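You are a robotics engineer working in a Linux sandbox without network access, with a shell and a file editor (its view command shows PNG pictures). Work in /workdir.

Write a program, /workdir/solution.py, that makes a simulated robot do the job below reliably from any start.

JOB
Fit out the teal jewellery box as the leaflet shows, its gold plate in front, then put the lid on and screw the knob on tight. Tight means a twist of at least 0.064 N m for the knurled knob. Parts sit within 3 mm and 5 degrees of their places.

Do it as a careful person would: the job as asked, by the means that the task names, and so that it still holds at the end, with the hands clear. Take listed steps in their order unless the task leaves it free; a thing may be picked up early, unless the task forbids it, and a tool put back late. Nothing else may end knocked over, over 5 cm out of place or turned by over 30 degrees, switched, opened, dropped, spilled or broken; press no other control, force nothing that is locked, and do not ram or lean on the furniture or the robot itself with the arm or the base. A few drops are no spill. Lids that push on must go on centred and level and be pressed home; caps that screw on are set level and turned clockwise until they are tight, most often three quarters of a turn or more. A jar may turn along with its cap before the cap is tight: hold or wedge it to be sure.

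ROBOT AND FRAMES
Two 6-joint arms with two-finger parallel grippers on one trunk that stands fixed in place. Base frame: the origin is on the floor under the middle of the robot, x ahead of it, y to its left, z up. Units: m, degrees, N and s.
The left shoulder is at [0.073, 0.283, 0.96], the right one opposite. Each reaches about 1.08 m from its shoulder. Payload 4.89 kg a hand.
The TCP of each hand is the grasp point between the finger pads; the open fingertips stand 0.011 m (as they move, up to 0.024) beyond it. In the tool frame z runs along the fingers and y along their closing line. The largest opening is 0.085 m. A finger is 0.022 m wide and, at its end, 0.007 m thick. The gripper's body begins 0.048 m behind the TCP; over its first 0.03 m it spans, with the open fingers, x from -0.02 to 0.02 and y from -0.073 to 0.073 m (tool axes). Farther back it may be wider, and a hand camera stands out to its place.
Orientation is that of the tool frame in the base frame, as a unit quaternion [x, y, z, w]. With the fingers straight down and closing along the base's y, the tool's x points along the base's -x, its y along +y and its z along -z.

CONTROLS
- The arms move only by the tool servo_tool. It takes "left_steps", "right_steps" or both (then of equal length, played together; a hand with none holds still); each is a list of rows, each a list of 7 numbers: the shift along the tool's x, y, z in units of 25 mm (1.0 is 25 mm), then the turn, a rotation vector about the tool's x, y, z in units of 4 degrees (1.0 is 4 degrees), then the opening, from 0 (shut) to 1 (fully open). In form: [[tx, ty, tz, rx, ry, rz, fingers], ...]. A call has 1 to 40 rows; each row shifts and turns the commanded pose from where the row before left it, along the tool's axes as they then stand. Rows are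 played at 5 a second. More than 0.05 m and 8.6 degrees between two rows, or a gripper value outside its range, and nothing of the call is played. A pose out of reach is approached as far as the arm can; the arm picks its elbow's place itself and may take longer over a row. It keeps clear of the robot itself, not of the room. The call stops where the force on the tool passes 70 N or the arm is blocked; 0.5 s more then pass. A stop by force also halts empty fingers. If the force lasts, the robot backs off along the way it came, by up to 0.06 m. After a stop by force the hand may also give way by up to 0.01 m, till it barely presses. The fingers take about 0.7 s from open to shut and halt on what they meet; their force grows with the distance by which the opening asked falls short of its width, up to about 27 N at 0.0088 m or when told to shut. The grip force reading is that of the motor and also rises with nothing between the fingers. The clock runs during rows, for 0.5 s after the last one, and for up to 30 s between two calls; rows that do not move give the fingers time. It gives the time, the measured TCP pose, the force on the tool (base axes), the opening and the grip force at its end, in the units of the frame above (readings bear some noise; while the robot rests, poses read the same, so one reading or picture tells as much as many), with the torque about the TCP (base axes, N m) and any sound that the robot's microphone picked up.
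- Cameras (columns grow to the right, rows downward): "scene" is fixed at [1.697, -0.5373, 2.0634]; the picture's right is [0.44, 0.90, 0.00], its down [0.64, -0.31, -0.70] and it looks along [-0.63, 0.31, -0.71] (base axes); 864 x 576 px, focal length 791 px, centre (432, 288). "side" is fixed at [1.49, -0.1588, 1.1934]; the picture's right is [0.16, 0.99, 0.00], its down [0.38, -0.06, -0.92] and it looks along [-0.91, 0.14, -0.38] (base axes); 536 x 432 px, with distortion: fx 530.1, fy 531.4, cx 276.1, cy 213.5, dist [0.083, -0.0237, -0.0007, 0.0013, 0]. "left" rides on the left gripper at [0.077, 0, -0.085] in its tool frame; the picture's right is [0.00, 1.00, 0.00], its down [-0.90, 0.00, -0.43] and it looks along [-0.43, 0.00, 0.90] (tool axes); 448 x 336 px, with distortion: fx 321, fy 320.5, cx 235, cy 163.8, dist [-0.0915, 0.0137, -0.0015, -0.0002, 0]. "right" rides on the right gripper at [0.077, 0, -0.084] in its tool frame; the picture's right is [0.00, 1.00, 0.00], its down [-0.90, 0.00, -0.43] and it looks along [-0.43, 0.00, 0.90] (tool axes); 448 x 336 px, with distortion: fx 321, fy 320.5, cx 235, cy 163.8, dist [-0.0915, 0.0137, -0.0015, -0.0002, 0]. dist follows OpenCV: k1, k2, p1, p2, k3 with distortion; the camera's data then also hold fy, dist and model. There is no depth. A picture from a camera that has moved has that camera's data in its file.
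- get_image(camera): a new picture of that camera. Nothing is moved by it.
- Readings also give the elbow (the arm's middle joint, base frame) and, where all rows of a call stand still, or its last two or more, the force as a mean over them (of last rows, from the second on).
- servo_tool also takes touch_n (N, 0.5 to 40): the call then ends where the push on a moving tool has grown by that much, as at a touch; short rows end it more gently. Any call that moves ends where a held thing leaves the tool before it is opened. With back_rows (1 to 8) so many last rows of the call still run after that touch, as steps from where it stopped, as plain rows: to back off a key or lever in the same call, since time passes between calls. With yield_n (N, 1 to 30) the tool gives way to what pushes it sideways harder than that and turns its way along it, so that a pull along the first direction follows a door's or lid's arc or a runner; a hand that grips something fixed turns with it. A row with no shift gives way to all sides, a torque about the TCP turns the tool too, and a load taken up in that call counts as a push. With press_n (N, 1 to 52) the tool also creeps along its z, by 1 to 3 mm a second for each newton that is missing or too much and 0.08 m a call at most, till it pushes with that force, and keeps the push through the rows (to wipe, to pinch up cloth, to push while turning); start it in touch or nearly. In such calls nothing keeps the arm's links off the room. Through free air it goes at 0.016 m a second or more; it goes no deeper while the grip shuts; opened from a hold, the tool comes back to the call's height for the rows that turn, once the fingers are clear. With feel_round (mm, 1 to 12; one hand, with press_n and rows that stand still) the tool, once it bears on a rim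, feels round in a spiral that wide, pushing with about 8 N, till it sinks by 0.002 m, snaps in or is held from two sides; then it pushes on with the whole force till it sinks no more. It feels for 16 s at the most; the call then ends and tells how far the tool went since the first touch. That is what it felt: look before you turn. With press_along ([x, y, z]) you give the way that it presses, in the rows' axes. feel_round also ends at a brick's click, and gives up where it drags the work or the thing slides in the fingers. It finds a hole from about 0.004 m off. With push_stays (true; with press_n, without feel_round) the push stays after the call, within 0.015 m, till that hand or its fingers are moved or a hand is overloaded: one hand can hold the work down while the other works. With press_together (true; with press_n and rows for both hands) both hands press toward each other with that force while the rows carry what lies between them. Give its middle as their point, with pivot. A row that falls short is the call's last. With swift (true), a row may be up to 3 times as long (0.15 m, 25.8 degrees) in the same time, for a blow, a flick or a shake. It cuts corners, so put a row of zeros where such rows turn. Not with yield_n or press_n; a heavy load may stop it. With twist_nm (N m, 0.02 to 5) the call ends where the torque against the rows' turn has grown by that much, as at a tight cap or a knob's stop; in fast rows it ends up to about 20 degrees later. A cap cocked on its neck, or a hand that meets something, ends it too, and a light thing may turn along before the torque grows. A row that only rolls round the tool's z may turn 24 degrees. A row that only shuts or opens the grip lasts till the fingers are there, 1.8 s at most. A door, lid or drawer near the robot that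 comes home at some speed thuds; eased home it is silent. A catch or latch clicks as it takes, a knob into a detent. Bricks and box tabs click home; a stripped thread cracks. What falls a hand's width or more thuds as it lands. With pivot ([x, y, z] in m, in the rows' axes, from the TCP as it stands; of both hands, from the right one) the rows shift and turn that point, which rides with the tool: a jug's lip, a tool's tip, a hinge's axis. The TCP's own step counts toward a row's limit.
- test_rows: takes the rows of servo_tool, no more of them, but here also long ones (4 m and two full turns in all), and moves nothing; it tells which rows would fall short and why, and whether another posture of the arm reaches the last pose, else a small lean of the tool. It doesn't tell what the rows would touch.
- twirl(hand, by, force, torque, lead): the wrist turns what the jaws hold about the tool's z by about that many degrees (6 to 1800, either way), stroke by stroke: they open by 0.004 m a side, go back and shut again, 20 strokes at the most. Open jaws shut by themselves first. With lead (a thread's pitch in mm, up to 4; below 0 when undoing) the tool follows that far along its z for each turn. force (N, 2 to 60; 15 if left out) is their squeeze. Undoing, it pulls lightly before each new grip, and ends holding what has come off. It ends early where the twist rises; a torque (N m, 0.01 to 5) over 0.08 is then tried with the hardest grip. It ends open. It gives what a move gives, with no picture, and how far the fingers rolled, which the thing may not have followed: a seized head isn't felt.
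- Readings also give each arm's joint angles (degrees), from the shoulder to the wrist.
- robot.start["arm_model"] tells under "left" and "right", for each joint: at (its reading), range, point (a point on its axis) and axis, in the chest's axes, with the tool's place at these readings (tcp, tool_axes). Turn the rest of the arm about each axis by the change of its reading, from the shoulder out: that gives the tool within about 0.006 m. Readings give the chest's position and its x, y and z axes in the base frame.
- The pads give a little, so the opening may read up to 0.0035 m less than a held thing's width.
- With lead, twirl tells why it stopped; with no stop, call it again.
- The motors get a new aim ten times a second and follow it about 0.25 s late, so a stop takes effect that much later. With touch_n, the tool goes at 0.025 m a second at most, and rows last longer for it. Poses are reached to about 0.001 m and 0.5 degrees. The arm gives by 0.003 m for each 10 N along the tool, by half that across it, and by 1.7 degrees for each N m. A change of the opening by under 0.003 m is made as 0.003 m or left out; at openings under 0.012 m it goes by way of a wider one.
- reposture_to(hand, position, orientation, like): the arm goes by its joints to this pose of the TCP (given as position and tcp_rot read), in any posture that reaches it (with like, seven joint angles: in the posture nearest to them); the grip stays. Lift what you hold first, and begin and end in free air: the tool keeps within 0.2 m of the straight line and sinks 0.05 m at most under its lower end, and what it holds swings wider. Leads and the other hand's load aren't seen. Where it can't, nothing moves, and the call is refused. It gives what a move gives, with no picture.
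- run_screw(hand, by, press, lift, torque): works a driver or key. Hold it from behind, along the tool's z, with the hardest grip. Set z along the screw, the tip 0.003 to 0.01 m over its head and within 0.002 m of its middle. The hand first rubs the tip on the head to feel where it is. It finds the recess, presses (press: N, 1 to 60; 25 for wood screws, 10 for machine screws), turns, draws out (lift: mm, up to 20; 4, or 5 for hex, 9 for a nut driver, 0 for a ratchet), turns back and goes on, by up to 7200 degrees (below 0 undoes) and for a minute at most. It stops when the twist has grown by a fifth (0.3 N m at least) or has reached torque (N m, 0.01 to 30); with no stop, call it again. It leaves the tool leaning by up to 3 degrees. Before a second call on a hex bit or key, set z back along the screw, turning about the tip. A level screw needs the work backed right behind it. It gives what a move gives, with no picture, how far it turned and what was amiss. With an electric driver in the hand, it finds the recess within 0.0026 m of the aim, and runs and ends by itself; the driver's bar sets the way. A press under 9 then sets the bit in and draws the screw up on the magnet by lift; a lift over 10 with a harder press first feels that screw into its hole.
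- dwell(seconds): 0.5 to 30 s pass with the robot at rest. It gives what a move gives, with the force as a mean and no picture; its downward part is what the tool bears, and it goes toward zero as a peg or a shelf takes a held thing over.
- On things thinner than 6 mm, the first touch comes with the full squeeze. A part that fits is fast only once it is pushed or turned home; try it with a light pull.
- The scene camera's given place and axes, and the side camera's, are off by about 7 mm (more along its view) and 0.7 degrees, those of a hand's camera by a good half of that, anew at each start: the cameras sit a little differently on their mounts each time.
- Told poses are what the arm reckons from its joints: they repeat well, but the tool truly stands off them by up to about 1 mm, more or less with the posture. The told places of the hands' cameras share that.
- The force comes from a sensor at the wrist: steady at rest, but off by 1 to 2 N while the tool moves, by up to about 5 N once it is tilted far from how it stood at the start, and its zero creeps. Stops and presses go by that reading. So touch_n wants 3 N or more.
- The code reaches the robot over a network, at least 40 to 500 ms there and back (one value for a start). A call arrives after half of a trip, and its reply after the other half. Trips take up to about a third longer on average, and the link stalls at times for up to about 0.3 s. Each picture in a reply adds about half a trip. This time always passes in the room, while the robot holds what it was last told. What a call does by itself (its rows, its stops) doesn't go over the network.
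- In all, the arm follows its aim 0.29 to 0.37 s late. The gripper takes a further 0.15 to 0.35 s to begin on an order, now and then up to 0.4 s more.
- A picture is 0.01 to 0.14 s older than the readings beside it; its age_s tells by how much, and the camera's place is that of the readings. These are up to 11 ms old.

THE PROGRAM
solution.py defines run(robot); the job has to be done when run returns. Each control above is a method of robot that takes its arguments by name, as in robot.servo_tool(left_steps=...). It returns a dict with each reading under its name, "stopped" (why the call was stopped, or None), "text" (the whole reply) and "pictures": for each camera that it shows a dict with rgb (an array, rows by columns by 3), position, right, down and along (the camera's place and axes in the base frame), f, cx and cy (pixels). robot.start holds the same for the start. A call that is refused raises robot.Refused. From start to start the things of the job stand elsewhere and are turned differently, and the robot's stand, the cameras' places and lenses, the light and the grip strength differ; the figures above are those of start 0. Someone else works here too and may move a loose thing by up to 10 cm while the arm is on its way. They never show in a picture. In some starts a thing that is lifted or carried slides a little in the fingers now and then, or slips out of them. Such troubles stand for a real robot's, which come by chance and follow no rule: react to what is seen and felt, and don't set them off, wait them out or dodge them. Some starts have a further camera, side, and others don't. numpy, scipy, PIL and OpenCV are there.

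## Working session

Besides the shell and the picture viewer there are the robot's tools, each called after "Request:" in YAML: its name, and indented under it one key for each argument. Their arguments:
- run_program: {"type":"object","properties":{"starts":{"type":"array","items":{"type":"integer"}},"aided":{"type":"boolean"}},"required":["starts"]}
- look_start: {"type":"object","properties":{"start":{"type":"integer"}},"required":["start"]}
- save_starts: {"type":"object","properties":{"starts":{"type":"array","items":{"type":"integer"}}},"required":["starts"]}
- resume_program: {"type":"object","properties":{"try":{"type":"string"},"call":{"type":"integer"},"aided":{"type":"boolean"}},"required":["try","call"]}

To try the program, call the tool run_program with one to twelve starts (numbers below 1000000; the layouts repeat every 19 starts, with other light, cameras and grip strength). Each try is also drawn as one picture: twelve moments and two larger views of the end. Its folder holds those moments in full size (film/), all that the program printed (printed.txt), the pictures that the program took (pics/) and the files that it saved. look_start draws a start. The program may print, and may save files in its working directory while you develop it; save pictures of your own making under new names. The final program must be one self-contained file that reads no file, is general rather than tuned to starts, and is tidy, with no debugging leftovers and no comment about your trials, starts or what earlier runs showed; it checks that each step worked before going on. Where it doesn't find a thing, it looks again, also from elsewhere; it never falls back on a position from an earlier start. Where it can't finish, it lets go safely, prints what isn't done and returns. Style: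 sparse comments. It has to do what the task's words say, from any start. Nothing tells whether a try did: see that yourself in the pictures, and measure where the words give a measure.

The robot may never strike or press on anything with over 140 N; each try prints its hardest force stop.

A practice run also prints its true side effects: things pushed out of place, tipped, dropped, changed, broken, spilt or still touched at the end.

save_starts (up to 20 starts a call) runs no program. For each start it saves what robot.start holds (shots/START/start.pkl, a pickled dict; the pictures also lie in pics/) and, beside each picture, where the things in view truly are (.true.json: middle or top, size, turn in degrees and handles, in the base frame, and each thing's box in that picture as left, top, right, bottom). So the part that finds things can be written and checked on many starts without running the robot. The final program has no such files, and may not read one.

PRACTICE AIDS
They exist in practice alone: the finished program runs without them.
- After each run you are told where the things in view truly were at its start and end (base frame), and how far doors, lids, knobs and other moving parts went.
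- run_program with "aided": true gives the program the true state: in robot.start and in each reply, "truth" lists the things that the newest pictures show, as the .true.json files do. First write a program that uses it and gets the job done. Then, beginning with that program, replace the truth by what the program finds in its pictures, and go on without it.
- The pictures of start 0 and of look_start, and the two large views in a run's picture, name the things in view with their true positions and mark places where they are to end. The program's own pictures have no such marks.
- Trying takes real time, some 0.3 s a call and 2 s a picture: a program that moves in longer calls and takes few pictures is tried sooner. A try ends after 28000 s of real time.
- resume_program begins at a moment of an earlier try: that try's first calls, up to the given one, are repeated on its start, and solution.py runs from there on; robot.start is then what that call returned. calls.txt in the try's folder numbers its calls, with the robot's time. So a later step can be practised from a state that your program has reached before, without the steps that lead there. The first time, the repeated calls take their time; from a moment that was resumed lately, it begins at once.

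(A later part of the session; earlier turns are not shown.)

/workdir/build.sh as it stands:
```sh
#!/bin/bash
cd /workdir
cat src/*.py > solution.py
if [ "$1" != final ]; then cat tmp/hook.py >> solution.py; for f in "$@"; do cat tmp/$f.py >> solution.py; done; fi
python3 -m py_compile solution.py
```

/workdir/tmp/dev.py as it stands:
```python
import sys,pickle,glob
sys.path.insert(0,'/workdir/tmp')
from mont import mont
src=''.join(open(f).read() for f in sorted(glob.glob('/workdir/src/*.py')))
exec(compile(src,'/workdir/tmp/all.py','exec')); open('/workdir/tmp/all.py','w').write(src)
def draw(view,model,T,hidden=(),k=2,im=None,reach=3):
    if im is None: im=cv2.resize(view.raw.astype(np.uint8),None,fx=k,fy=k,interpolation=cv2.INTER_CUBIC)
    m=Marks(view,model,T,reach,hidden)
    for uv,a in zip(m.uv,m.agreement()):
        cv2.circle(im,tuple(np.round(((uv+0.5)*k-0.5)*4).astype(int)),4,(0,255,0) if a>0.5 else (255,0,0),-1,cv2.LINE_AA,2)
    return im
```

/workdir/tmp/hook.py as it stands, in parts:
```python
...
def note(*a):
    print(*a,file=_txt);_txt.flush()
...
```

```bash
cd /workdir && cat src/e_job.py; cat tmp/x_knob.py; ls tmp
```

```text
# ---------------------------------------------------------------- the job

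LOOSE_KINDS = {LID: 1, RACK: 1, RING_PAD: 2, PILLOW: 1, EARRING_PAD: 1, KNOB: 1}
DIVIDERS = (LONG_DIVIDER, SHORT_DIVIDER)


class Mishap(Exception):
    """A step went wrong in a way that another look and another try may mend."""


class Grip:
    """The tool's pose on a thing: turned about the vertical, then leaning about the closing line."""

    def __init__(self, kind, turn, lean):
        self.width, self.opening, self.low, offset = np.array(HOLDS[kind][0]) * MM
        self.lean = lean
        R, side = ry(lean) @ DOWN, -1 if lean > 0 else 1
        corner = np.array([-offset - side * np.interp(abs(lean), (0, 20), (0.011, 0.003)), 0, self.low])
        self.tool = pose(R=rz(turn)) @ pose(corner - R @ [side * 0.011, 0, tip_reach(self.width)], R)


def backed(T, distance):
    return T @ pose((0, 0, -distance))


class Job:
    def __init__(self, robot):
        self.robot = robot
        self.arm = Arm(robot, "right")
        self.camera = Camera()
        self.mount = inv(self.arm.pose) @ View(robot.start["pictures"]["right"], self.camera).told
        self.table = TABLE_GUESS
        self.things = []
        self.box = None
        self.load = None
        self.held = None
        self.fitted = []

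    # ---- looking

    def picture(self):
        blind = [apply(self.arm.pose, solid) for solid in finger_blocks(self.arm.width)]
        return View(self.robot.get_image(camera="right")["pictures"]["right"], self.camera, blind)

    def viewpoint(self, point, distance, yaw, tilt=0.0):
        """A tool pose that has the point in the picture's middle, leaning outward as far as the reach needs."""
        base = apply(self.arm.chest, self.arm.pivots[0])
        outward = (point - base)[:2] / np.linalg.norm((point - base)[:2])
        for lean in range(0, 45, 5):
            R = rot(np.radians(lean) * np.array([outward[1], -outward[0], 0])) @ rz(yaw) @ ry(-tilt) @ DOWN
            T = pose(point - R @ (self.mount[:3, 3] + distance * self.mount[:3, 2]), R)
            T = raised(T, max(0, self.table + 0.075 - apply(T, hand_points(FULL_OPENING))[:, 2].min()))
            if self.arm.reaches(T):
                return T
        return None

    def look(self, point, distance, yaw, tilt=0.0):
        T = self.viewpoint(np.asarray(point, float), distance, yaw, tilt)
        if T is None:
            return None
        self.travel(T)
        return self.picture()

    def park_left_arm(self):
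        left = Arm(self.robot, "left")
        high = raised(left.pose, max(0.05, self.table + 0.42 - left.pose[2, 3]))
        base = apply(left.chest, left.pivots[0])
        if not left.move(high, pose((base[0] + 0.3, base[1] + 0.2, high[2, 3]), DOWN)):
            raise Failed("the left arm could not be parked")

    def sweep(self, shift=0.0):
        views = []
        for x, y in ((0.42, -0.1), (0.42, 0.1), (0.65, 0.12), (0.65, -0.1), (0.87, -0.1), (0.87, 0.12)):
            views.append(self.look((x + shift, y + shift / 2, self.table), 0.45, 15, -10))
        return [view for view in views if view]

    def survey(self):
        views = self.sweep()
        self.camera.white = np.median([view.table_colour() for view in views], axis=0)
        for view in views:
            view.balance()
        found = [entry for view in views for entry in detect(view, BOX, self.table, 2, (0.02, 0.02, 0.03, 0, 0, 0.5))]
        T = max(found, key=lambda entry: entry[0])[1]
        middle = apply(T, UP * RIM)
        side = 90 + wrap(yaw_of(T), 180)
        close = [self.look(middle + rz(yaw) @ [ahead, 0, 0], distance, yaw, tilt) for yaw, tilt, distance, ahead in (
            (-40, 0, 0.25, 0), (20, 22, 0.23, 0), (side, 8, 0.23, 0.01), (90, -12, 0.26, -0.02), (160, 0, 0.25, 0))]
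        close = [view for view in close if view]
        T, share = calibrate(close + [view for view in views if in_sight(view, BOX, T) > 0.7], self.camera, T)
        self.table = T[2, 3]
        self.box = Thing(BOX, T)
        self.things = [self.box]
        for kind, count in LOOSE_KINDS.items():
            self.things += [Thing(kind, U) for U in self.gather(views, kind)[:count]]
        if plate_in_front(views + close, T, [thing.solid for thing in self.things[1:]]) < 0:
            self.box.pose = T @ pose(R=rz(180))
        rack = self.all(RACK)[0]
        for kind, y in zip((SHORT_DIVIDER, SHORT_DIVIDER, LONG_DIVIDER), GROOVES):
            self.things.append(Thing(kind, rack.pose @ pose(np.array([0, y, GROOVE_FLOOR]) * MM)))

    def all(self, kind):
        return [thing for thing in self.things if thing.kind is kind]

    def gather(self, views, kind):
        """Poses of all things of that kind in the pictures, the surest first."""
        found = sorted((entry for view in views for entry in detect(view, kind, self.table)), key=lambda e: -e[0])
        tried, sure = [], []
        for _, T in found:
            if all(gap(T, U)[0] > 0.6 * kind.size[1] for U in tried):
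                seeing = [view for view in views if in_sight(view, kind, T) > 0.7]
                tried.append(T)
                if seeing:
                    sure.append(best_turn(seeing, kind, T))
        return [T for score, T in sorted(sure, key=lambda e: -e[0]) if score > 0.4]

    def refit(self, thing, view):
        hidden = [other.solid for other in self.things if other is self.load or thing is self.box and other in self.fitted and other.kind not in DIVIDERS]
        T, share = fit([view], thing.kind.model, thing.pose, (0.003, 0.003, 0, 0, 0, 0.03), hidden=hidden)
        note('   refit', thing.kind.name, _fmt(inv(thing.pose) @ T), round(share, 2), round(likeness([view], thing.kind, T, hidden), 2))
        if (share if thing is self.box else likeness([view], thing.kind, T, hidden)) < 0.4:
            raise Mishap(f"the {thing.kind.name} is not where it was")
        thing.pose = T

    # ---- moving

    def lifted(self, T):
        """T, raised till the hand and its load are above everything on the table."""
        points = hand_points(self.arm.opening)
        if self.load:
            points = np.vstack([points, apply(self.held, self.load.kind.corners)])
        tops = [thing.solid[:, 2].max() for thing in self.things if thing is not self.load]
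        return raised(T, max(0, max(tops, default=self.table + 0.04) + 0.025 - apply(T, points)[:, 2].min()))

    def travel(self, T):
        """Up, across and down to T; the hand turns on the way, or first or last where the reach is short."""
        A, B = self.lifted(self.arm.aim), self.lifted(T)
        routes = [[B], [self.lifted(pose(B[:3, 3], A[:3, :3])), B], [self.lifted(pose(A[:3, 3], B[:3, :3])), B]]

        def faults(route):
            poses = [U for leg in zip([A] + route, route) for U in self.arm.path(*leg, 0.06, 15)]
            return sum(not self.arm.reaches(U, 3) for U in poses)

        route = next((route for route in routes if not faults(route)), None) or min(routes, key=faults)
        if not self.arm.move(A, *route, T):
            raise Mishap("the arm was stopped on its way")

    def strain(self, T, opening, apart):
        """How awkward that tool pose is; infinite where it is out of reach or the hand would touch something."""
        points = apply(T, hand_points(opening))
        others = [thing for thing in self.things if thing not in apart]
        room = min(thing.distance(points).min() for thing in others)
        if room < 2 * MM or points[:, 2].min() < self.table + 2 * MM:
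            return np.inf
        if not (self.arm.reaches(T, 6) and self.arm.reaches(raised(backed(T, 0.01), 0.04), 4)):
            return np.inf
        leaflet = self.fence + 0.3 * (points[:, 2] - self.table) - points[:, 1]
        return max(0, 1 - room / 0.012) * 30 + max(0, 0.01 - leaflet.min()) * 1000

    def plan(self, thing, goals, host):
        """The best grip that takes the thing to one of the goals, and that goal; None if there is none."""
        best, best_cost = None, np.inf
        for lean in (0, 10, -10, 20, -20, 30, -30, 38, -38, 45, -45, 52, -52):
            for turn in HOLDS[thing.kind][1]:
                grip = Grip(thing.kind, turn, lean)
                start = thing.pose @ grip.tool
                cost = abs(lean) + 0.02 * abs(wrap(heading(start)[0] - 70))
                if cost < best_cost:
                    cost += self.strain(start, grip.opening, [thing] + self.all(RACK) * (thing.kind in DIVIDERS))
                for goal in goals:
                    if cost < best_cost:
                        end = raised(goal, self.shortfall(thing, grip, host)) @ grip.tool
                        apart = [thing, host] + [t for t in self.fitted if t.kind in DIVIDERS]
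                        total = cost + self.strain(end, grip.width + 0.007, apart)
                        total += 0.02 * abs(wrap(heading(end)[0] - 70))
                        if total < best_cost:
                            best, best_cost = (grip, goal), total
        note('   plan', best and (best[0].lean, round(heading(thing.pose @ best[0].tool)[0]), round(heading(best[1] @ best[0].tool)[0])), round(best_cost, 1))
        return best

    def shortfall(self, thing, grip, host):
        """How far above its seat a pad is let go, so that the fingers stay above the box's rim."""
        if host is self.box and thing.kind not in (*DIVIDERS, LID, KNOB):
            return RIM + 1.5 * MM - FLOOR - grip.low
        return 0.0

    # ---- handling

    def pick(self, thing, grip):
        arm = self.arm
        arm.opening = grip.opening
        self.travel(backed(thing.pose @ grip.tool, 0.05))
        self.refit(thing, self.picture())
        T = thing.pose @ grip.tool
        arm.move(backed(T, 0.028))
        if not arm.feel(T, 6):
            raise Mishap(f"the fingers met something at the {thing.kind.name}")
        held = inv(arm.pose) @ thing.pose
        arm.grip(0)
        if abs(arm.width - grip.width) > 2.5 * MM:
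            raise Mishap(f"the {thing.kind.name} is not in the grip")
        held[1, 3] = 0
        self.load, self.held, self.grip = thing, held, grip
        self.check_load(self.picture())
        arm.move(raised(arm.aim, 0.015), self.lifted(arm.aim))
        self.check_load(self.picture())

    def check_load(self, view):
        thing = self.load
        if abs(self.arm.width - self.grip.width) > 2.5 * MM:
            raise Mishap(f"the {thing.kind.name} has slipped out")
        closing = np.abs(self.held[1, :3])
        freedom = np.concatenate([0.003 * (1 - closing) + 0.0003, 0.05 * closing + 0.004])
        if thing.kind is LID:
            freedom = (0.002, 0.002, 0.002, 0.02, 0.02, 0.05)
        T, share = fit([view], thing.kind.model, self.arm.pose @ self.held, freedom, (20, 14, 10, 6, 4, 2.5, 2.5))
        note('   load', _fmt(inv(self.arm.pose @ self.held) @ T), round(share, 2))
        if thing.kind not in DIVIDERS and share > 0.5 and (thing.kind is LID or gap(T, self.arm.pose @ self.held)[0] > 1.5 * MM):
            self.held = inv(self.arm.pose) @ T
        thing.pose = self.arm.pose @ self.held

    def release(self):
        self.arm.grip(self.grip.width + 0.007)
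        self.load.pose = self.arm.pose @ self.held
        self.load = None

    def slot_in(self, goal):
        """Dips one end of the divider in, slides it against the wall and then levels and lowers it."""
        arm, half = self.arm, self.load.kind.size[0] / 2
        end = np.sign(self.held[0, 0])
        depth = RIM - FLOOR

        def tool(dip, slide, height):
            corner = pose((end * half, 0, 0))
            tilt = pose((end * slide, 0, height), ry(end * np.degrees(dip / (2 * half))))
            return goal @ corner @ tilt @ inv(corner) @ inv(self.held)

        def tell(tag, ok):
            note('   ', tag, ok, _fmt(inv(goal) @ arm.pose @ self.held), arm.force)

        arm.move(tool(0.009, -0.002, depth + 0.006))
        arm.move(tool(0.009, -0.002, depth + 0.003))
        tell('dip', arm.feel(tool(0.009, -0.002, depth - 0.0045), 10))
        tell('slide', arm.move(tool(0.009, 0.0018, depth - 0.0045), step=0.002))
        tell('level', arm.feel(tool(0, 0.0014, depth - 0.005), 5))
        tell('lower', arm.feel(tool(0, 0.001, -0.002), 6))

    def peck_in(self, goal, depth, end):
        arm = self.arm
        arm.move(raised(goal, depth + 0.006) @ inv(self.held))
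        for x, y in [(0, 0), (1, 0), (-1, 0), (0, 1), (0, -1), (1, 1), (-1, -1), (1, -1), (-1, 1)]:
            T = goal @ pose((x * MM, y * MM, 0)) @ inv(self.held)
            arm.move(raised(T, depth + 0.003))
            arm.feel(raised(T, end - 0.002 * (end == 0)), 5)
            above = arm.pose[2, 3] - T[2, 3]
            note('   peck', x, y, 'above %.1f' % (above * 1000), _fmt(inv(goal) @ arm.pose @ self.held))
            if above < depth - 0.004:
                return
        raise Mishap(f"the {self.load.kind.name} does not go in")

    def insert(self, seat, host, depth):
        thing = self.load
        self.travel(raised(host.pose @ seat, depth + 0.012) @ inv(self.held))
        view = self.picture()
        self.check_load(view)
        if thing.kind is not LID:
            self.refit(host, view)
        goal = host.pose @ seat
        if thing.kind in DIVIDERS:
            self.slot_in(goal)
        else:
            self.peck_in(goal, depth, self.shortfall(thing, self.grip, host))
        self.release()
        thing.pose = goal

    def press_home(self, thing):
        arm = self.arm
        top = pose(apply(thing.pose, UP * (thing.kind.size[2] + tip_reach(0))), rz(heading(arm.aim)[0]) @ DOWN)
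        arm.move(raised(arm.aim, 0.035))
        arm.opening = 0.0
        arm.move(raised(top, 0.02))
        arm.feel(raised(top, -0.005), 8)
        note('   press %.1f' % ((arm.pose[2, 3] - top[2, 3]) * 1000))
        arm.move(raised(top, 0.03))

    def find(self, thing):
        arm = self.arm
        if self.load:
            if arm.width > self.grip.width - 2.5 * MM:
                raise Failed("still held")
            self.load = None
        arm.move(raised(arm.aim, 0.06))
        arm.opening = FULL_OPENING
        if thing.kind in DIVIDERS:
            self.look(arm.aim[:3, 3] * (1, 1, 0) + UP * self.table, 0.3, 20)
            raise Failed("divider lost")
        known = [other.pose for other in self.all(thing.kind) if other is not thing]
        found = [T for T in self.gather(self.sweep(), thing.kind) if all(gap(T, U)[0] > 0.03 for U in known)]
        if not found:
            raise Failed("not found")
        thing.pose = found[0]

    def install(self, thing, seat):
        for _ in range(5):
            note('=====', thing.kind.name, _fmt(thing.pose))
            try:
                seats = [seat @ pose(R=rz(turn)) for turn in range(0, 360, max(thing.kind.period, 90))]
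                grip, goal = self.plan(thing, [self.box.pose @ S for S in seats], self.box)
                self.pick(thing, grip)
                if thing.kind is KNOB:
                    return self.screw()
                self.insert(inv(self.box.pose) @ goal, self.box, RIM - seat[2, 3])
                self.fitted.append(thing)
                if thing.kind is not LID:
                    self.press_home(thing)
                else:
                    self.arm.move(raised(self.arm.aim, 0.05))
                return
            except Mishap as error:
                note('MISHAP', error)
                self.find(thing)

    def screw(self):
        arm, lid = self.arm, self.all(LID)[0]
        goal = pose(apply(lid.pose, UP * BOSS_TOP), (arm.pose @ self.held)[:3, :3])
        self.travel(raised(goal, 0.015) @ inv(self.held))
        view = self.picture()
        self.check_load(view)
        self.refit(lid, view)
        goal[:3, 3] = apply(lid.pose, UP * BOSS_TOP)
        arm.move(raised(goal, 0.009) @ inv(self.held))
        arm.feel(raised(goal, -0.004) @ inv(self.held), 5)
        note('knob at', _fmt(inv(lid.pose) @ arm.pose @ self.held))
        self.picture()

    def fit_out(self):
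        self.fence = max(thing.solid[:, 1].max() for thing in self.things) + 0.035
        places = [(LONG_DIVIDER, 0, 0, 0), (SHORT_DIVIDER, -0.5, 0, 90), (SHORT_DIVIDER, 0.5, 0, 90),
                  (RING_PAD, -1, 0.5, 0), (RING_PAD, -1, -0.5, 0), (PILLOW, 0, -0.5, 0), (EARRING_PAD, 1, 0.5, 0)]
        for kind, x, y, turn in places:
            thing = next(thing for thing in self.all(kind) if thing not in self.fitted)
            self.install(thing, pose((x * CELL, y * CELL, FLOOR), rz(turn)))
        self.install(self.all(LID)[0], pose(UP * LEDGE))
        self.install(self.all(KNOB)[0], pose(UP * (LEDGE + BOSS_TOP)))


def run(robot):
    job = Job(robot)
    job.park_left_arm()
    job.survey()
    job.fit_out()
def _dev(robot):
    def tr(o):
        note('   ',[(t['name'][:8],t['centre'],t.get('yaw'),t.get('tilt')) for t in o['truth'] if t['name'] in('knurled knob','teal jewellery box','teal box lid')],o['right_joint angles'][-1])
    o=robot.servo_tool(right_steps=[[0]*7]*3,press_n=5.0);tr(o)
    for i in range(6):
        o=robot.servo_tool(right_steps=[[0,0,0,0,0,2.5,0]]*3+[[0]*7]*2,press_n=5.0);tr(o)
    for k in range(3):
        o=robot.servo_tool(right_steps=[[0,0,0,0,0,0,0.42]]*3);tr(o)
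        o=robot.servo_tool(right_steps=[[0,0,0,0,0,-5,0.42]]*9);tr(o)
        o=robot.servo_tool(right_steps=[[0]*7]*3);tr(o)
        for i in range(6):
            o=robot.servo_tool(right_steps=[[0,0,0,0,0,2.5,0]]*3+[[0]*7]*2,press_n=5.0,twist_nm=0.1);tr(o)
            if o['stopped']: robot.get_image(camera='right');note([t for t in o['truth'] if 'knob' in t['name']]);return
a.png
all.py
b.png
base.py
c.png
col.py
dev.py
dr.py
hook.py
m0.png
m1.png
m2.png
m2.py
m3.py
meas.py
mont.py
o.png
x_first.py
x_knob.py
x_slip.py
x_survey.py
x_touch.py
```

```bash
cd /workdir && tail -40 runs/015_start3/dev.txt | cut -c1-260; ls runs; ls shots/0 shots/0/pics; cat shots/0/pics/*scene.true.json | head -c 2500
```

```text
#21 t=391.5 r servo n=5 {'press_n': 5.0, 'twist_nm': 0.1} [0.6143, 0.1046, 0.8252] F [-1.5, -1.1, 3.7] M [0.06, -0.04, 0.0] w 0.0247 25.9 
      T knurled knob 1 [0.614, 0.105, 0.812] -15.0 tilt 0 in tool [ 0.  0. 13.]
    [('teal jew', [0.614, 0.104, 0.756], 7.0, 0), ('teal box', [0.614, 0.105, 0.781], -173.0, 0), ('knurled ', [0.614, 0.105, 0.812], -15.0, 0)] 15.1
#22 t=393.3 r servo n=5 {'press_n': 5.0, 'twist_nm': 0.1} [0.6143, 0.1045, 0.8251] F [-1.3, -0.7, 4.2] M [0.01, -0.05, 0.0] w 0.0247 26.2 
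      T knurled knob 1 [0.614, 0.105, 0.812] -45.0 tilt 0 in tool [ 0.  0. 13.]
    [('teal jew', [0.614, 0.104, 0.756], 7.0, 0), ('teal box', [0.614, 0.105, 0.781], -173.0, 0), ('knurled ', [0.614, 0.105, 0.812], -45.0, 0)] 45.1
#23 t=395.2 r servo n=5 {'press_n': 5.0, 'twist_nm': 0.1} [0.6142, 0.1045, 0.825] F [-1.4, -1.1, 4.1] M [0.08, -0.05, -0.01] w 0.0247 25.7 
      T knurled knob 1 [0.614, 0.105, 0.812] -75.0 tilt 0 in tool [ 0.  0. 13.]
    [('teal jew', [0.614, 0.104, 0.756], 7.0, 0), ('teal box', [0.614, 0.105, 0.781], -173.0, 0), ('knurled ', [0.614, 0.105, 0.812], -75.0, 0)] 75.1
#24 t=397.0 r servo n=5 {'press_n': 5.0, 'twist_nm': 0.1} [0.6142, 0.1045, 0.8249] F [-1.6, -0.7, 4.3] M [0.04, -0.04, -0.02] w 0.0247 26.0 
      T knurled knob 1 [0.614, 0.105, 0.812] -105.0 tilt 0 in tool [ 1. -0. 13.]
    [('teal jew', [0.614, 0.104, 0.756], 7.0, 0), ('teal box', [0.614, 0.105, 0.781], -173.0, 0), ('knurled ', [0.614, 0.105, 0.812], -105.0, 0)] 105.1
#25 t=398.8 r servo n=5 {'press_n': 5.0, 'twist_nm': 0.1} [0.6142, 0.1045, 0.8248] F [-2.1, -1.3, 6.3] M [0.07, -0.04, -0.01] w 0.0247 26.4 
      T knurled knob 1 [0.614, 0.105, 0.812] -135.0 tilt 0 in tool [ 0. -0. 13.]
    [('teal jew', [0.614, 0.104, 0.756], 7.0, 0), ('teal box', [0.614, 0.105, 0.781], -173.0, 0), ('knurled ', [0.614, 0.105, 0.812], -135.0, 0)] 135.2
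#26 t=401.0 r servo n=3  [0.6142, 0.1045, 0.8249] F [-0.8, -0.4, 0.0] M [0.05, -0.1, -0.02] w 0.036 0.1 
    [('teal jew', [0.614, 0.104, 0.756], 7.0, 0), ('teal box', [0.614, 0.105, 0.781], -173.0, 0), ('knurled ', [0.614, 0.105, 0.812], -135.0, 0)] 135.1
#27 t=403.7 r servo n=9  [0.6141, 0.1045, 0.8225] F [0.1, -0.4, 0.1] M [0.06, 0.02, -0.04] w 0.036 0.1 
    [('teal jew', [0.614, 0.104, 0.756], 7.0, 0), ('teal box', [0.614, 0.105, 0.781], -173.0, 0), ('knurled ', [0.614, 0.105, 0.812], -135.0, 0)] -44.7
#28 t=405.5 r servo n=3  [0.6141, 0.1045, 0.8225] F [0.1, -0.3, 0.3] M [0.03, 0.04, -0.03] w 0.0247 25.8 
    [('teal jew', [0.614, 0.104, 0.756], 7.0, 0), ('teal box', [0.614, 0.105, 0.781], -173.0, 0), ('knurled ', [0.614, 0.105, 0.812], -135.0, 0)] -44.6
#29 t=407.7 r servo n=5 {'press_n': 5.0, 'twist_nm': 0.1} [0.6141, 0.1045, 0.8224] F [-1.6, -1.4, 6.1] M [0.02, 0.01, 0.0] w 0.0247 25.2 
      T knurled knob 1 [0.614, 0.105, 0.812] -164.0 tilt 0 in tool [-0.  0. 10.]
    [('teal jew', [0.614, 0.104, 0.756], 7.0, 0), ('teal box', [0.614, 0.105, 0.781], -173.0, 0), ('knurled ', [0.614, 0.105, 0.812], -164.0, 0)] -15.0
#30 t=409.5 r servo n=5 {'press_n': 5.0, 'twist_nm': 0.1} [0.6141, 0.1045, 0.8223] F [-2.3, -1.0, 6.6] M [-0.01, -0.06, 0.01] w 0.0247 25.8 
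      T knurled knob 1 [0.614, 0.105, 0.812] 165.0 tilt 0 in tool [-0.  1. 10.]
    [('teal jew', [0.614, 0.104, 0.756], 7.0, 0), ('teal box', [0.614, 0.105, 0.781], -173.0, 0), ('knurled ', [0.614, 0.105, 0.812], 165.0, 0)] 15.1
#31 t=411.3 r servo n=5 {'press_n': 5.0, 'twist_nm': 0.1} [0.6141, 0.1045, 0.8223] F [-1.1, -0.6, 4.7] M [0.0, 0.01, 0.0] w 0.0247 25.5 
      T knurled knob 1 [0.614, 0.105, 0.812] 135.0 tilt 0 in tool [ 0.  0. 10.]
    [('teal jew', [0.614, 0.104, 0.756], 7.0, 0), ('teal box', [0.614, 0.105, 0.781], -173.0, 0), ('knurled ', [0.614, 0.105, 0.812], 135.0, 0)] 45.2
#32 t=413.1 r servo n=5 {'press_n': 5.0, 'twist_nm': 0.1} [0.6141, 0.1045, 0.8222] F [-1.3, -1.1, 3.9] M [0.06, -0.02, -0.01] w 0.0247 25.7 
      T knurled knob 1 [0.614, 0.105, 0.812] 105.0 tilt 0 in tool [ 0.  0. 10.]
    [('teal jew', [0.614, 0.104, 0.756], 7.0, 0), ('teal box', [0.614, 0.105, 0.781], -173.0, 0), ('knurled ', [0.614, 0.105, 0.812], 105.0, 0)] 75.2
#33 t=414.9 r servo n=5 {'press_n': 5.0, 'twist_nm': 0.1} [0.6141, 0.1045, 0.8221] F [-1.1, -1.1, 4.1] M [0.05, 0.0, -0.02] w 0.0247 25.0 
      T knurled knob 1 [0.614, 0.105, 0.812] 75.0 tilt 0 in tool [ 1.  0. 10.]
    [('teal jew', [0.614, 0.104, 0.756], 7.0, 0), ('teal box', [0.614, 0.105, 0.781], -173.0, 0), ('knurled ', [0.614, 0.105, 0.812], 75.0, 0)] 105.1
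#34 t=416.8 r servo n=5 {'press_n': 5.0, 'twist_nm': 0.1} [0.6141, 0.1045, 0.822] F [-2.1, -1.3, 6.0] M [0.06, -0.05, 0.0] w 0.0247 26.0 
      T knurled knob 1 [0.614, 0.105, 0.811] 45.0 tilt 0 in tool [ 0. -0. 11.]
    [('teal jew', [0.614, 0.104, 0.756], 7.0, 0), ('teal box', [0.614, 0.105, 0.781], -173.0, 0), ('knurled ', [0.614, 0.105, 0.811], 45.0, 0)] 135.3
cpu 0.11012699999999997
002_start0
003_start0
003_start12
003_start9
004_start1
006_start0
006_start13
006_start9
007_start0
008_start0
009_start0
010_start0
011_start0
012_start0
013_start0
013_start1
013_start2
013_start3
014_start3
015_start3
shots/0:
pics
start.pkl

shots/0/pics:
000_left.json
000_left.png
000_left.true.json
000_right.json
000_right.png
000_right.true.json
000_scene.json
000_scene.png
000_scene.true.json
000_side.json
000_side.png
000_side.true.json
{"time_s": 0.0, "things": [{"name": "teal jewellery box", "centre": [0.633, 0.068, 0.756], "size": [0.187, 0.131, 0.032], "yaw": 1.0, "tilt": 0, "foot_top_z": [0.74, 0.772], "box": [427, 275, 518, 356]}, {"name": "long divider", "centre": [0.421, 0.19, 0.761], "size": [0.17, 0.004, 0.026], "yaw": 16.0, "tilt": 0, "foot_top_z": [0.748, 0.774], "box": [452, 218, 501, 260]}, {"name": "short divider", "centre": [0.441, 0.119, 0.761], "size": [0.106, 0.004, 0.026], "yaw": 16.0, "tilt": 0, "foot_top_z": [0.748, 0.774], "box": [438, 237, 469, 265]}, {"name": "short divider", "centre": [0.431, 0.155, 0.761], "size": [0.106, 0.004, 0.026], "yaw": 16.0, "tilt": 0, "foot_top_z": [0.748, 0.774], "box": [449, 230, 481, 258]}, {"name": "ring pad", "centre": [0.369, -0.014, 0.758], "size": [0.05, 0.05, 0.037], "yaw": 22.0, "tilt": 0, "foot_top_z": [0.74, 0.777], "box": [376, 237, 406, 266]}, {"name": "ring pad", "centre": [0.923, -0.021, 0.758], "size": [0.05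, 0.05, 0.037], "yaw": -179.0, "tilt": 0, "foot_top_z": [0.74, 0.777], "box": [482, 405, 517, 441]}, {"name": "watch pillow", "centre": [0.776, -0.076, 0.758], "size": [0.05, 0.05, 0.037], "yaw": 130.0, "tilt": 1, "foot_top_z": [0.739, 0.777], "box": [427, 364, 457, 395]}, {"name": "earring pad", "centre": [0.563, -0.103, 0.758], "size": [0.05, 0.05, 0.037], "yaw": -163.0, "tilt": 0, "foot_top_z": [0.74, 0.777], "box": [373, 299, 406, 332]}, {"name": "teal box lid", "centre": [0.926, 0.112, 0.763], "size": [0.187, 0.131, 0.047], "yaw": 0.0, "tilt": 0, "foot_top_z": [0.74, 0.787], "box": [507, 353, 612, 452]}, {"name": "knurled knob", "centre": [0.673, -0.081, 0.749], "size": [0.025, 0.025, 0.018], "yaw": 37.0, "tilt": 0, "foot_top_z": [0.74, 0.758], "box": [413, 342, 425, 354]}, {"name": "leaflet", "centre": [0.631, 0.36, 0.873], "size": [0.42, 0.193, 0.265], "yaw": 4.0, "tilt": 0, "foot_top_z": [0.74, 1.005], "box": [498, 133, 683, 351]}, {"name": "divider rack", "centre": [0.431, 0.155, 0.749], "size": [0.13, 0.102, 0.018], "yaw": 16.0, "tilt": 0, "foot_top_z": [0.74, 0.758], "box": [432, 227, 494, 274]}]}
```

View /workdir/start0/pics/000_scene.png

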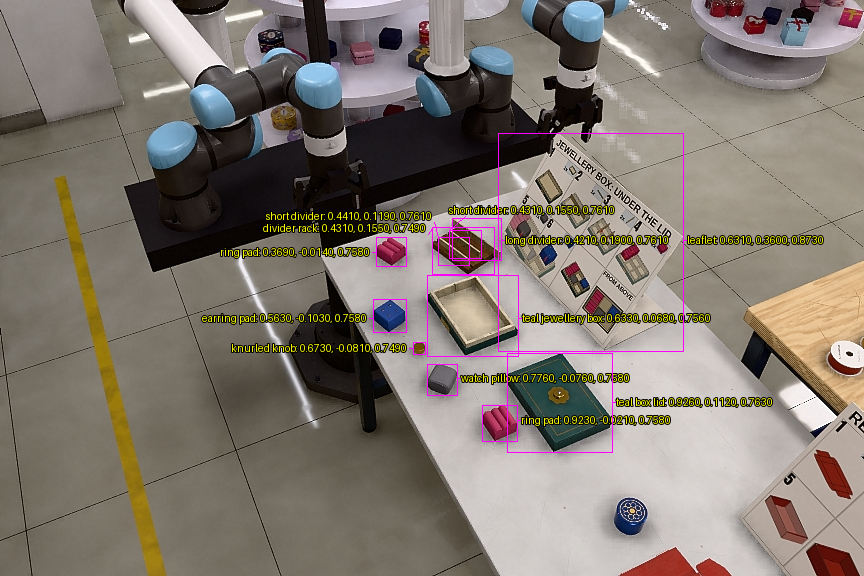

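```bash
cd /workdir && cat > tmp/x_knob.py <<'EOF'
def _dev(robot):
    def tr(o):
        note('   ',[(t['name'][:8],t['centre'],t.get('yaw'),t.get('tilt')) for t in o['truth'] if t['name'] in('knurled knob','teal jewellery box','teal box lid')],o['right_joint angles'][-1])
    o=robot.servo_tool(right_steps=[[0]*7]*3,press_n=5.0);tr(o)
    for i in range(3):
        o=robot.twirl(hand='right',by=720,force=25,torque=0.1,lead=1.0);tr(o)
        note(o['text']);note({k:v for k,v in o.items() if k not in('truth','text','pictures')})
        if o['stopped']: break
    robot.get_image(camera='right')
EOF
./build.sh x_knob
```

```text
(no output)
```

Request:
resume_program:
  try: "runs/014_start3"
  call: 185
  aided: true

```text
start 3: the program ran to its end; ended at 473 s after 5 calls; force stops 0; side effects: none; picture: runs/016_start3/film.png
truly, at the start (base frame, m): teal jewellery box middle [0.614, 0.106, 0.756], turned 7.0 degrees; long divider middle [0.401, 0.205, 0.761], turned -29.0 degrees; short divider middle [0.365, 0.141, 0.761], turned -29.0 degrees; short divider middle [0.383, 0.173, 0.761], turned -29.0 degrees; ring pad middle [0.376, -0.095, 0.758], turned -76.0 degrees; ring pad middle [0.947, -0.041, 0.758], turned 103.0 degrees; watch pillow middle [0.78, -0.118, 0.758], turned 100.0 degrees; earring pad middle [0.686, -0.108, 0.758], turned 44.0 degrees; teal box lid middle [0.87, 0.153, 0.763], turned 158.0 degrees; knurled knob middle [0.655, -0.036, 0.749], turned 45.0 degrees; leaflet middle [0.614, 0.395, 0.873], turned 0.0 degrees; divider rack middle [0.383, 0.173, 0.749], turned -29.0 degrees
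truly, at the end (base frame, m): teal jewellery box middle [0.614, 0.105, 0.756], turned 4.0 degrees; teal box lid middle [0.613, 0.105, 0.781], turned -176.0 degrees; knurled knob middle [0.613, 0.105, 0.809], turned -59.0 degrees; divider rack middle [0.385, 0.175, 0.749], turned -29.0 degrees; leaflet middle [0.614, 0.395, 0.873], turned 0.0 degrees
```

```bash
cd /workdir && cut -c1-700 runs/016_start3/dev.txt | grep -v '^left_\|^chest'; cat runs/016_start3/printed.txt | tail -5
```

```text
#1 t=351.6 r servo n=3 {'press_n': 5.0} [0.6144, 0.1047, 0.831] F [-2.0, -1.3, 6.3] M [0.03, -0.05, -0.02] w 0.0247 25.7 
    [('teal jew', [0.614, 0.104, 0.756], 7.0, 0), ('teal box', [0.614, 0.104, 0.781], -173.0, 0), ('knurled ', [0.614, 0.104, 0.813], 45.0, 0)] -44.9
#2 t=394.9 r twirl n=0 {'hand': 'right', 'by': 720, 'force': 25, 'torque': 0.1, 'lead': 1.0} [0.6135, 0.1042, 0.8291] F [-0.3, -0.1, 0.6] M [0.03, -0.05, -0.01] w 0.0379 0.2 fingers rolled: 720.0 | strokes: 5
      T knurled knob 1 [0.614, 0.105, 0.811] 45.0 tilt 0 in tool [ 1.  0. 18.]
    [('teal jew', [0.614, 0.104, 0.756], 7.0, 0), ('teal box', [0.614, 0.105, 0.781], -173.0, 0), ('knurled ', [0.614, 0.105, 0.811], 45.0, 0)] 135.2
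time_s: 394.9
right_position: [0.6135, 0.1042, 0.8291]
right_tcp_rot: [0.777, 0.63, 0.004, 0.002]
right_ft_force: [-0.3, -0.1, 0.6]
right_mean force: [-0.49, -0.5, 0.43]
right_moment: [0.03, -0.05, -0.01]
right_grip_width: 0.0379
right_grasp_force: 0.2
right_joint angles: [33.4, 45.7, 0.0, 72.7, 118.9, 90.2, 135.2]
right_elbow: [0.3099, -0.2471, 1.2571]
fingers rolled: 720.0
strokes: 5
{'stopped': None, 'time_s': 394.9, 'left_position': [0.3603, 0.6193, 1.1598], 'left_tcp_rot': [0.0, 1.0, 0.0, 0.0], 'left_ft_force': [-0.4, -0.2, 0.4], 'left_mean force': [-0.39, -0.18, 0.51], 'left_moment': [0.01, -0.08, -0.02], 'left_grip_width': 0.0852, 'left_grasp_force': 0.0, 'left_joint angles': [-55.4, -21.4, 0.0, 104.6, 83.3, 90.0, -55.4], 'left_elbow': [-0.022, 0.288, 1.356], 'right_position': [0.6135, 0.1042, 0.8291], 'right_tcp_rot': [0.777, 0.63, 0.004, 0.002], 'right_ft_force': [-0.3, -0.1, 0.6], 'right_mean force': [-0.49, -0.5, 0.43], 'right_moment': [0.03, -0.05, -0.01], 'right_grip_width': 0.0379, 'right_grasp_force': 0.2, 'right_joint angles': [33.4, 45.7, 0.0, 72.7, 118.9,
#3 t=448.0 r twirl n=0 {'hand': 'right', 'by': 720, 'force': 25, 'torque': 0.1, 'lead': 1.0} [0.6138, 0.1047, 0.8277] F [-0.5, -0.2, 0.1] M [0.02, -0.06, -0.02] w 0.0379 0.2 fingers rolled: 720.0 | strokes: 5
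      T knurled knob 1 [0.613, 0.105, 0.809] 45.0 tilt 0 in tool [ 0. -1. 19.]
    [('teal jew', [0.613, 0.104, 0.756], 7.0, 0), ('teal box', [0.613, 0.105, 0.781], -173.0, 0), ('knurled ', [0.613, 0.105, 0.809], 45.0, 0)] 135.7
time_s: 448.0
right_position: [0.6138, 0.1047, 0.8277]
right_tcp_rot: [0.778, 0.629, 0.004, 0.008]
right_ft_force: [-0.5, -0.2, 0.1]
right_mean force: [-0.39, -0.38, -0.08]
right_moment: [0.02, -0.06, -0.02]
right_grip_width: 0.0379
right_grasp_force: 0.2
right_joint angles: [33.6, 45.9, 0.0, 72.7, 119.1, 90.9, 135.7]
right_elbow: [0.3099, -0.2451, 1.2561]
fingers rolled: 720.0
strokes: 5
{'stopped': None, 'time_s': 448.0, 'left_position': [0.3603, 0.6193, 1.1598], 'left_tcp_rot': [0.0, 1.0, 0.0, 0.0], 'left_ft_force': [0.0, 0.1, 0.3], 'left_mean force': [0.05, 0.05, 0.47], 'left_moment': [-0.03, -0.02, 0.0], 'left_grip_width': 0.0852, 'left_grasp_force': 0.1, 'left_joint angles': [-55.4, -21.4, 0.0, 104.6, 83.3, 90.0, -55.4], 'left_elbow': [-0.022, 0.288, 1.356], 'right_position': [0.6138, 0.1047, 0.8277], 'right_tcp_rot': [0.778, 0.629, 0.004, 0.008], 'right_ft_force': [-0.5, -0.2, 0.1], 'right_mean force': [-0.39, -0.38, -0.08], 'right_moment': [0.02, -0.06, -0.02], 'right_grip_width': 0.0379, 'right_grasp_force': 0.2, 'right_joint angles': [33.6, 45.9, 0.0, 72.7, 119.1, 9
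#4 t=472.8 r twirl n=0 {'hand': 'right', 'by': 720, 'force': 25, 'torque': 0.1, 'lead': 1.0} [0.6135, 0.1044, 0.8277] F [-0.8, -0.5, 0.3] M [0.09, -0.12, -0.02] w 0.0379 0.0 fingers rolled: 82.0 | strokes: 3 | stopped: the twist at the wrist rose to the torque asked for
      T teal jewellery box 1 [0.614, 0.105, 0.756] 4.0 tilt 0 
      T teal box lid 1 [0.613, 0.105, 0.781] -176.0 tilt 0 in tool [ 2.  0. 47.]
      T knurled knob 1 [0.613, 0.105, 0.809] -59.0 tilt 0 in tool [ 1.  0. 19.]
    [('teal jew', [0.614, 0.105, 0.756], 4.0, 0), ('teal box', [0.613, 0.105, 0.781], -176.0, 0), ('knurled ', [0.613, 0.105, 0.809], -59.0, 0)] 63.2
time_s: 472.8
right_position: [0.6135, 0.1044, 0.8277]
right_tcp_rot: [0.256, 0.967, -0.001, 0.009]
right_ft_force: [-0.8, -0.5, 0.3]
right_mean force: [-0.55, -0.42, 0.24]
right_moment: [0.09, -0.12, -0.02]
right_grip_width: 0.0379
right_grasp_force: 0.0
right_joint angles: [33.6, 45.8, 0.0, 72.8, 119.1, 90.8, 63.2]
right_elbow: [0.3101, -0.246, 1.256]
fingers rolled: 82.0
strokes: 3
stopped: the twist at the wrist rose to the torque asked for
{'stopped': 'the twist at the wrist rose to the torque asked for', 'time_s': 472.8, 'left_position': [0.3603, 0.6194, 1.1598], 'left_tcp_rot': [0.0, 1.0, 0.0, 0.0], 'left_ft_force': [0.1, 0.1, 0.6], 'left_mean force': [0.21, -0.01, 0.51], 'left_moment': [-0.03, 0.01, 0.0], 'left_grip_width': 0.0852, 'left_grasp_force': 0.1, 'left_joint angles': [-55.4, -21.4, 0.0, 104.6, 83.3, 90.0, -55.4], 'left_elbow': [-0.022, 0.288, 1.356], 'right_position': [0.6135, 0.1044, 0.8277], 'right_tcp_rot': [0.256, 0.967, -0.001, 0.009], 'right_ft_force': [-0.8, -0.5, 0.3], 'right_mean force': [-0.55, -0.42, 0.24], 'right_moment': [0.09, -0.12, -0.02], 'right_grip_width': 0.0379, 'right_grasp_force': 0.0, 'righ
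#5 pic right
cpu 0.12469701999999999
```

```bash
cd /workdir && cat > tmp/x_knob.py <<'EOF'
def _dev(robot):
    def tr(o,m):
        note('   >',[t.get('yaw') for t in o['truth'] if t['name'] in('knurled knob','teal jewellery box','teal box lid')],o['right_joint angles'][-1],m,np.round(np.mean(m),3),o['right_mean force'][2],o['stopped'],[l for l in o['text'].split('\n') if 'sound' in l or 'hear' in l])
    def tq(**k):
        os=[robot.servo_tool(right_steps=[[0]*7]*1,**k) for _ in range(5)]
        tr(os[-1],[o['right_moment'][2] for o in os])
    robot.servo_tool(right_steps=[[0,0,0,0,0,-5,0.44]]*9)
    robot.servo_tool(right_steps=[[0]*7]*4)
    tq()
    for i in range(4):
        robot.servo_tool(right_steps=[[0,0,0,0,0,1.25,0]]*3);tq()
    for i in range(16):
        robot.servo_tool(right_steps=[[0,0,0,0,0,1.25,0]]*1);tq()
    note('   > press')
    for i in range(8):
        o=robot.servo_tool(right_steps=[[0]*7]*4+[[0,0,0,0,0,1.25,0]]*1+[[0]*7]*2,press_n=15.0);tr(o,[o['right_moment'][2]])
EOF
./build.sh x_knob
```

```text
(no output)
```

Request:
resume_program:
  try: "runs/016_start3"
  call: 188
  aided: true

```text
start 3: the program ran to its end; ended at 601 s after 135 calls; force stops 0; side effects: jb lid is still touched; jb knob is still touched; picture: runs/017_start3/film.png
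truly, at the start (base frame, m): teal jewellery box middle [0.614, 0.106, 0.756], turned 7.0 degrees; long divider middle [0.401, 0.205, 0.761], turned -29.0 degrees; short divider middle [0.365, 0.141, 0.761], turned -29.0 degrees; short divider middle [0.383, 0.173, 0.761], turned -29.0 degrees; ring pad middle [0.376, -0.095, 0.758], turned -76.0 degrees; ring pad middle [0.947, -0.041, 0.758], turned 103.0 degrees; watch pillow middle [0.78, -0.118, 0.758], turned 100.0 degrees; earring pad middle [0.686, -0.108, 0.758], turned 44.0 degrees; teal box lid middle [0.87, 0.153, 0.763], turned 158.0 degrees; knurled knob middle [0.655, -0.036, 0.749], turned 45.0 degrees; leaflet middle [0.614, 0.395, 0.873], turned 0.0 degrees; divider rack middle [0.383, 0.173, 0.749], turned -29.0 degrees
truly, at the end (base frame, m): teal jewellery box middle [0.614, 0.105, 0.756], turned -8.0 degrees; teal box lid middle [0.614, 0.105, 0.781], turned 171.0 degrees; knurled knob middle [0.614, 0.105, 0.809], turned -78.0 degrees; divider rack middle [0.385, 0.175, 0.749], turned -29.0 degrees; leaflet middle [0.614, 0.395, 0.873], turned 0.0 degrees
```

```bash
cd /workdir && grep '   >' runs/017_start3/dev.txt | cut -c1-200; tail -12 runs/017_start3/dev.txt | cut -c1-250; ls runs/017_start3
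```

```text
   > [7.0, -173.0, 45.0] -44.2 [0.0, 0.0, -0.01, 0.0, -0.01] -0.004 0.18 None []
   > [7.0, -173.0, 30.0] -29.2 [-0.03, -0.02, -0.02, -0.02, -0.03] -0.024 0.07 None []
   > [7.0, -173.0, 15.0] -14.2 [0.0, 0.0, 0.01, 0.01, 0.0] 0.004 0.23 None []
   > [7.0, -173.0, 1.0] 0.6 [-0.02, -0.03, -0.04, -0.03, -0.03] -0.03 0.11 None []
   > [7.0, -173.0, -15.0] 15.9 [-0.02, -0.02, -0.02, -0.02, -0.02] -0.02 0.42 None []
   > [7.0, -173.0, -20.0] 21.0 [-0.01, -0.03, -0.02, -0.01, -0.01] -0.016 0.49 None []
   > [7.0, -173.0, -25.0] 25.8 [-0.02, -0.01, -0.01, -0.01, -0.01] -0.012 0.69 None []
   > [7.0, -173.0, -30.0] 30.7 [-0.04, -0.03, -0.03, -0.03, -0.03] -0.032 0.51 None []
   > [7.0, -173.0, -35.0] 35.5 [-0.03, -0.02, -0.03, -0.03, -0.03] -0.028 -0.08 None []
   > [7.0, -173.0, -40.0] 40.7 [0.03, 0.03, 0.02, 0.03, 0.03] 0.028 0.38 None []
   > [7.0, -174.0, -45.0] 45.5 [0.02, 0.02, 0.02, 0.01, 0.02] 0.018 0.24 None []
   > [7.0, -174.0, -50.0] 50.5 [0.04, 0.04, 0.04, 0.04, 0.03] 0.038 0.52 None []
   > [7.0, -174.0, -54.0] 55.3 [0.05, 0.06, 0.06, 0.05, 0.05] 0.054 0.27 None []
   > [7.0, -174.0, -60.0] 60.6 [0.09, 0.08, 0.08, 0.08, 0.07] 0.08 -0.1 None []
   > [7.0, -174.0, -64.0] 65.4 [0.16, 0.15, 0.18, 0.14, 0.15] 0.156 0.17 None []
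   > [7.0, -174.0, -64.0] 70.3 [0.08, 0.09, 0.06, 0.08, 0.08] 0.078 0.61 None []
   > [6.0, -175.0, -64.0] 75.6 [0.04, 0.03, 0.03, 0.03, 0.02] 0.03 0.38 None []
   > [6.0, -175.0, -64.0] 80.5 [0.11, 0.1, 0.09, 0.09, 0.09] 0.096 0.46 None []
   > [2.0, -179.0, -68.0] 85.4 [0.14, 0.14, 0.13, 0.13, 0.13] 0.134 0.22 None []
   > [-3.0, 176.0, -73.0] 90.5 [0.09, 0.08, 0.07, 0.08, 0.08] 0.08 0.47 None []
   > [-8.0, 172.0, -78.0] 95.3 [0.09, 0.11, 0.11, 0.1, 0.1] 0.102 -0.36 None []
   > press
   > [-8.0, 172.0, -78.0] 100.2 [0.23] 0.23 14.46 None []
   > [-8.0, 171.0, -78.0] 105.3 [0.13] 0.13 13.12 None []
   > [-8.0, 171.0, -78.0] 110.6 [0.07] 0.07 13.46 None []
   > [-8.0, 171.0, -78.0] 115.7 [0.02] 0.02 12.26 None []
   > [-8.0, 171.0, -78.0] 120.9 [-0.09] -0.09 13.35 None []
   > [-8.0, 171.0, -78.0] 125.3 [0.06] 0.06 13.84 None []
   > [-8.0, 171.0, -78.0] 130.1 [0.25] 0.25 13.92 None []
   > [-8.0, 171.0, -78.0] 135.4 [0.1] 0.1 13.72 None []
   > [-8.0, 171.0, -78.0] 110.6 [0.07] 0.07 13.46 None []
#131 t=592.3 r servo n=7 {'press_n': 15.0} [0.6139, 0.1051, 0.8203] F [-2.3, 0.4, 12.3] M [-0.01, 0.02, 0.02] w 0.0247 26.3 
   > [-8.0, 171.0, -78.0] 115.7 [0.02] 0.02 12.26 None []
#132 t=594.5 r servo n=7 {'press_n': 15.0} [0.6143, 0.105, 0.8183] F [-4.3, -3.0, 14.6] M [-0.03, -0.01, -0.09] w 0.0245 26.1 
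   > [-8.0, 171.0, -78.0] 120.9 [-0.09] -0.09 13.35 None []
#133 t=596.7 r servo n=7 {'press_n': 15.0} [0.6141, 0.1051, 0.8175] F [-3.5, -2.8, 13.8] M [-0.01, -0.01, 0.06] w 0.024 26.0 
   > [-8.0, 171.0, -78.0] 125.3 [0.06] 0.06 13.84 None []
#134 t=598.9 r servo n=7 {'press_n': 15.0} [0.6143, 0.105, 0.8164] F [-2.8, -0.3, 14.5] M [-0.01, -0.02, 0.25] w 0.024 26.1 
   > [-8.0, 171.0, -78.0] 130.1 [0.25] 0.25 13.92 None []
#135 t=601.1 r servo n=7 {'press_n': 15.0} [0.6141, 0.1051, 0.8148] F [-2.6, -0.6, 14.4] M [0.04, 0.09, 0.1] w 0.0245 25.7 
   > [-8.0, 171.0, -78.0] 135.4 [0.1] 0.1 13.72 None []
cpu 0.325635079
calls.txt
dev.txt
film
film.png
log.pkl
printed.txt
solution.py
```

```bash
cd /workdir && ls runs/014_start3/pics | head -70 | tr '\n' ' '; cat tmp/mont.py; cat tmp/dr.py | head -30
```

```text
000_left.json 000_left.png 000_right.json 000_right.png 000_scene.json 000_scene.png 000_side.json 000_side.png 004_right.json 004_right.png 007_right.json 007_right.png 009_right.json 009_right.png 012_right.json 012_right.png 014_right.json 014_right.png 017_right.json 017_right.png 020_right.json 020_right.png 022_right.json 022_right.png 025_right.json 025_right.png 027_right.json 027_right.png 030_right.json 030_right.png 033_right.json 033_right.png 038_right.json 038_right.png 040_right.json 040_right.png 043_right.json 043_right.png 060_right.json 060_right.png 065_right.json 065_right.png 067_right.json 067_right.png 069_right.json 069_right.png 086_right.json 086_right.png 090_right.json 090_right.png 093_right.json 093_right.png 095_right.json 095_right.png 111_right.json 111_right.png 115_right.json 115_right.png 117_right.json 117_right.png 120_right.json 120_right.png 132_right.json 132_right.png 136_right.json 136_right.png 138_right.json 138_right.png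 141_right.json 141_right.png import sys, numpy as np
from PIL import Image, ImageDraw
def mont(files, out, cols, scale=1.0, labels=None):
    ims=[Image.open(f).convert('RGB') if isinstance(f,str) else Image.fromarray(f) for f in files]
    ims=[i.resize((int(i.width*scale),int(i.height*scale)),Image.LANCZOS) for i in ims]
    w=max(i.width for i in ims);h=max(i.height for i in ims)
    rows=(len(ims)+cols-1)//cols
    M=Image.new('RGB',(w*cols,h*rows))
    for k,i in enumerate(ims):
        M.paste(i,((k%cols)*w,(k//cols)*h))
        if labels: ImageDraw.Draw(M).text(((k%cols)*w+3,(k//cols)*h+3),str(labels[k]),fill=(255,0,0))
    M.save(out)
exec(open('tmp/dev.py').read())
start,log=pickle.load(open(sys.argv[1]+'/log.pkl','rb'))
P=lambda r:pose(r['right_position'],Rotation.from_quat(r['right_tcp_rot']).as_matrix())
C=P(start)
for n,(k,a,o) in enumerate(log):
    if k!='servo_tool' or 'right_steps' not in a: continue
    C0=C.copy();path=[C]
    for r in a['right_steps']:
        C=C@pose(np.array(r[:3])*0.025,rot(np.radians(np.array(r[3:6])*4)));path.append(C)
    M=P(o)
    if o['stopped']:
        d=(C[:3,3]-C0[:3,3]);d/=np.linalg.norm(d)
        C=C.copy();C[:3,3]+=d*((M[:3,3]-C[:3,3])@d)
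    e=(M[:3,3]-C[:3,3])*1000;r=np.degrees(rot_vec(M[:3,:3]@C[:3,:3].T))
    if int(sys.argv[2])<=n<=int(sys.argv[3]): print(n+1,'cmd',np.round((C[:3,3]-C0[:3,3])*1000,1),'err',np.round(e,1),np.round(r,2),'STOP' if o['stopped'] else '')
```

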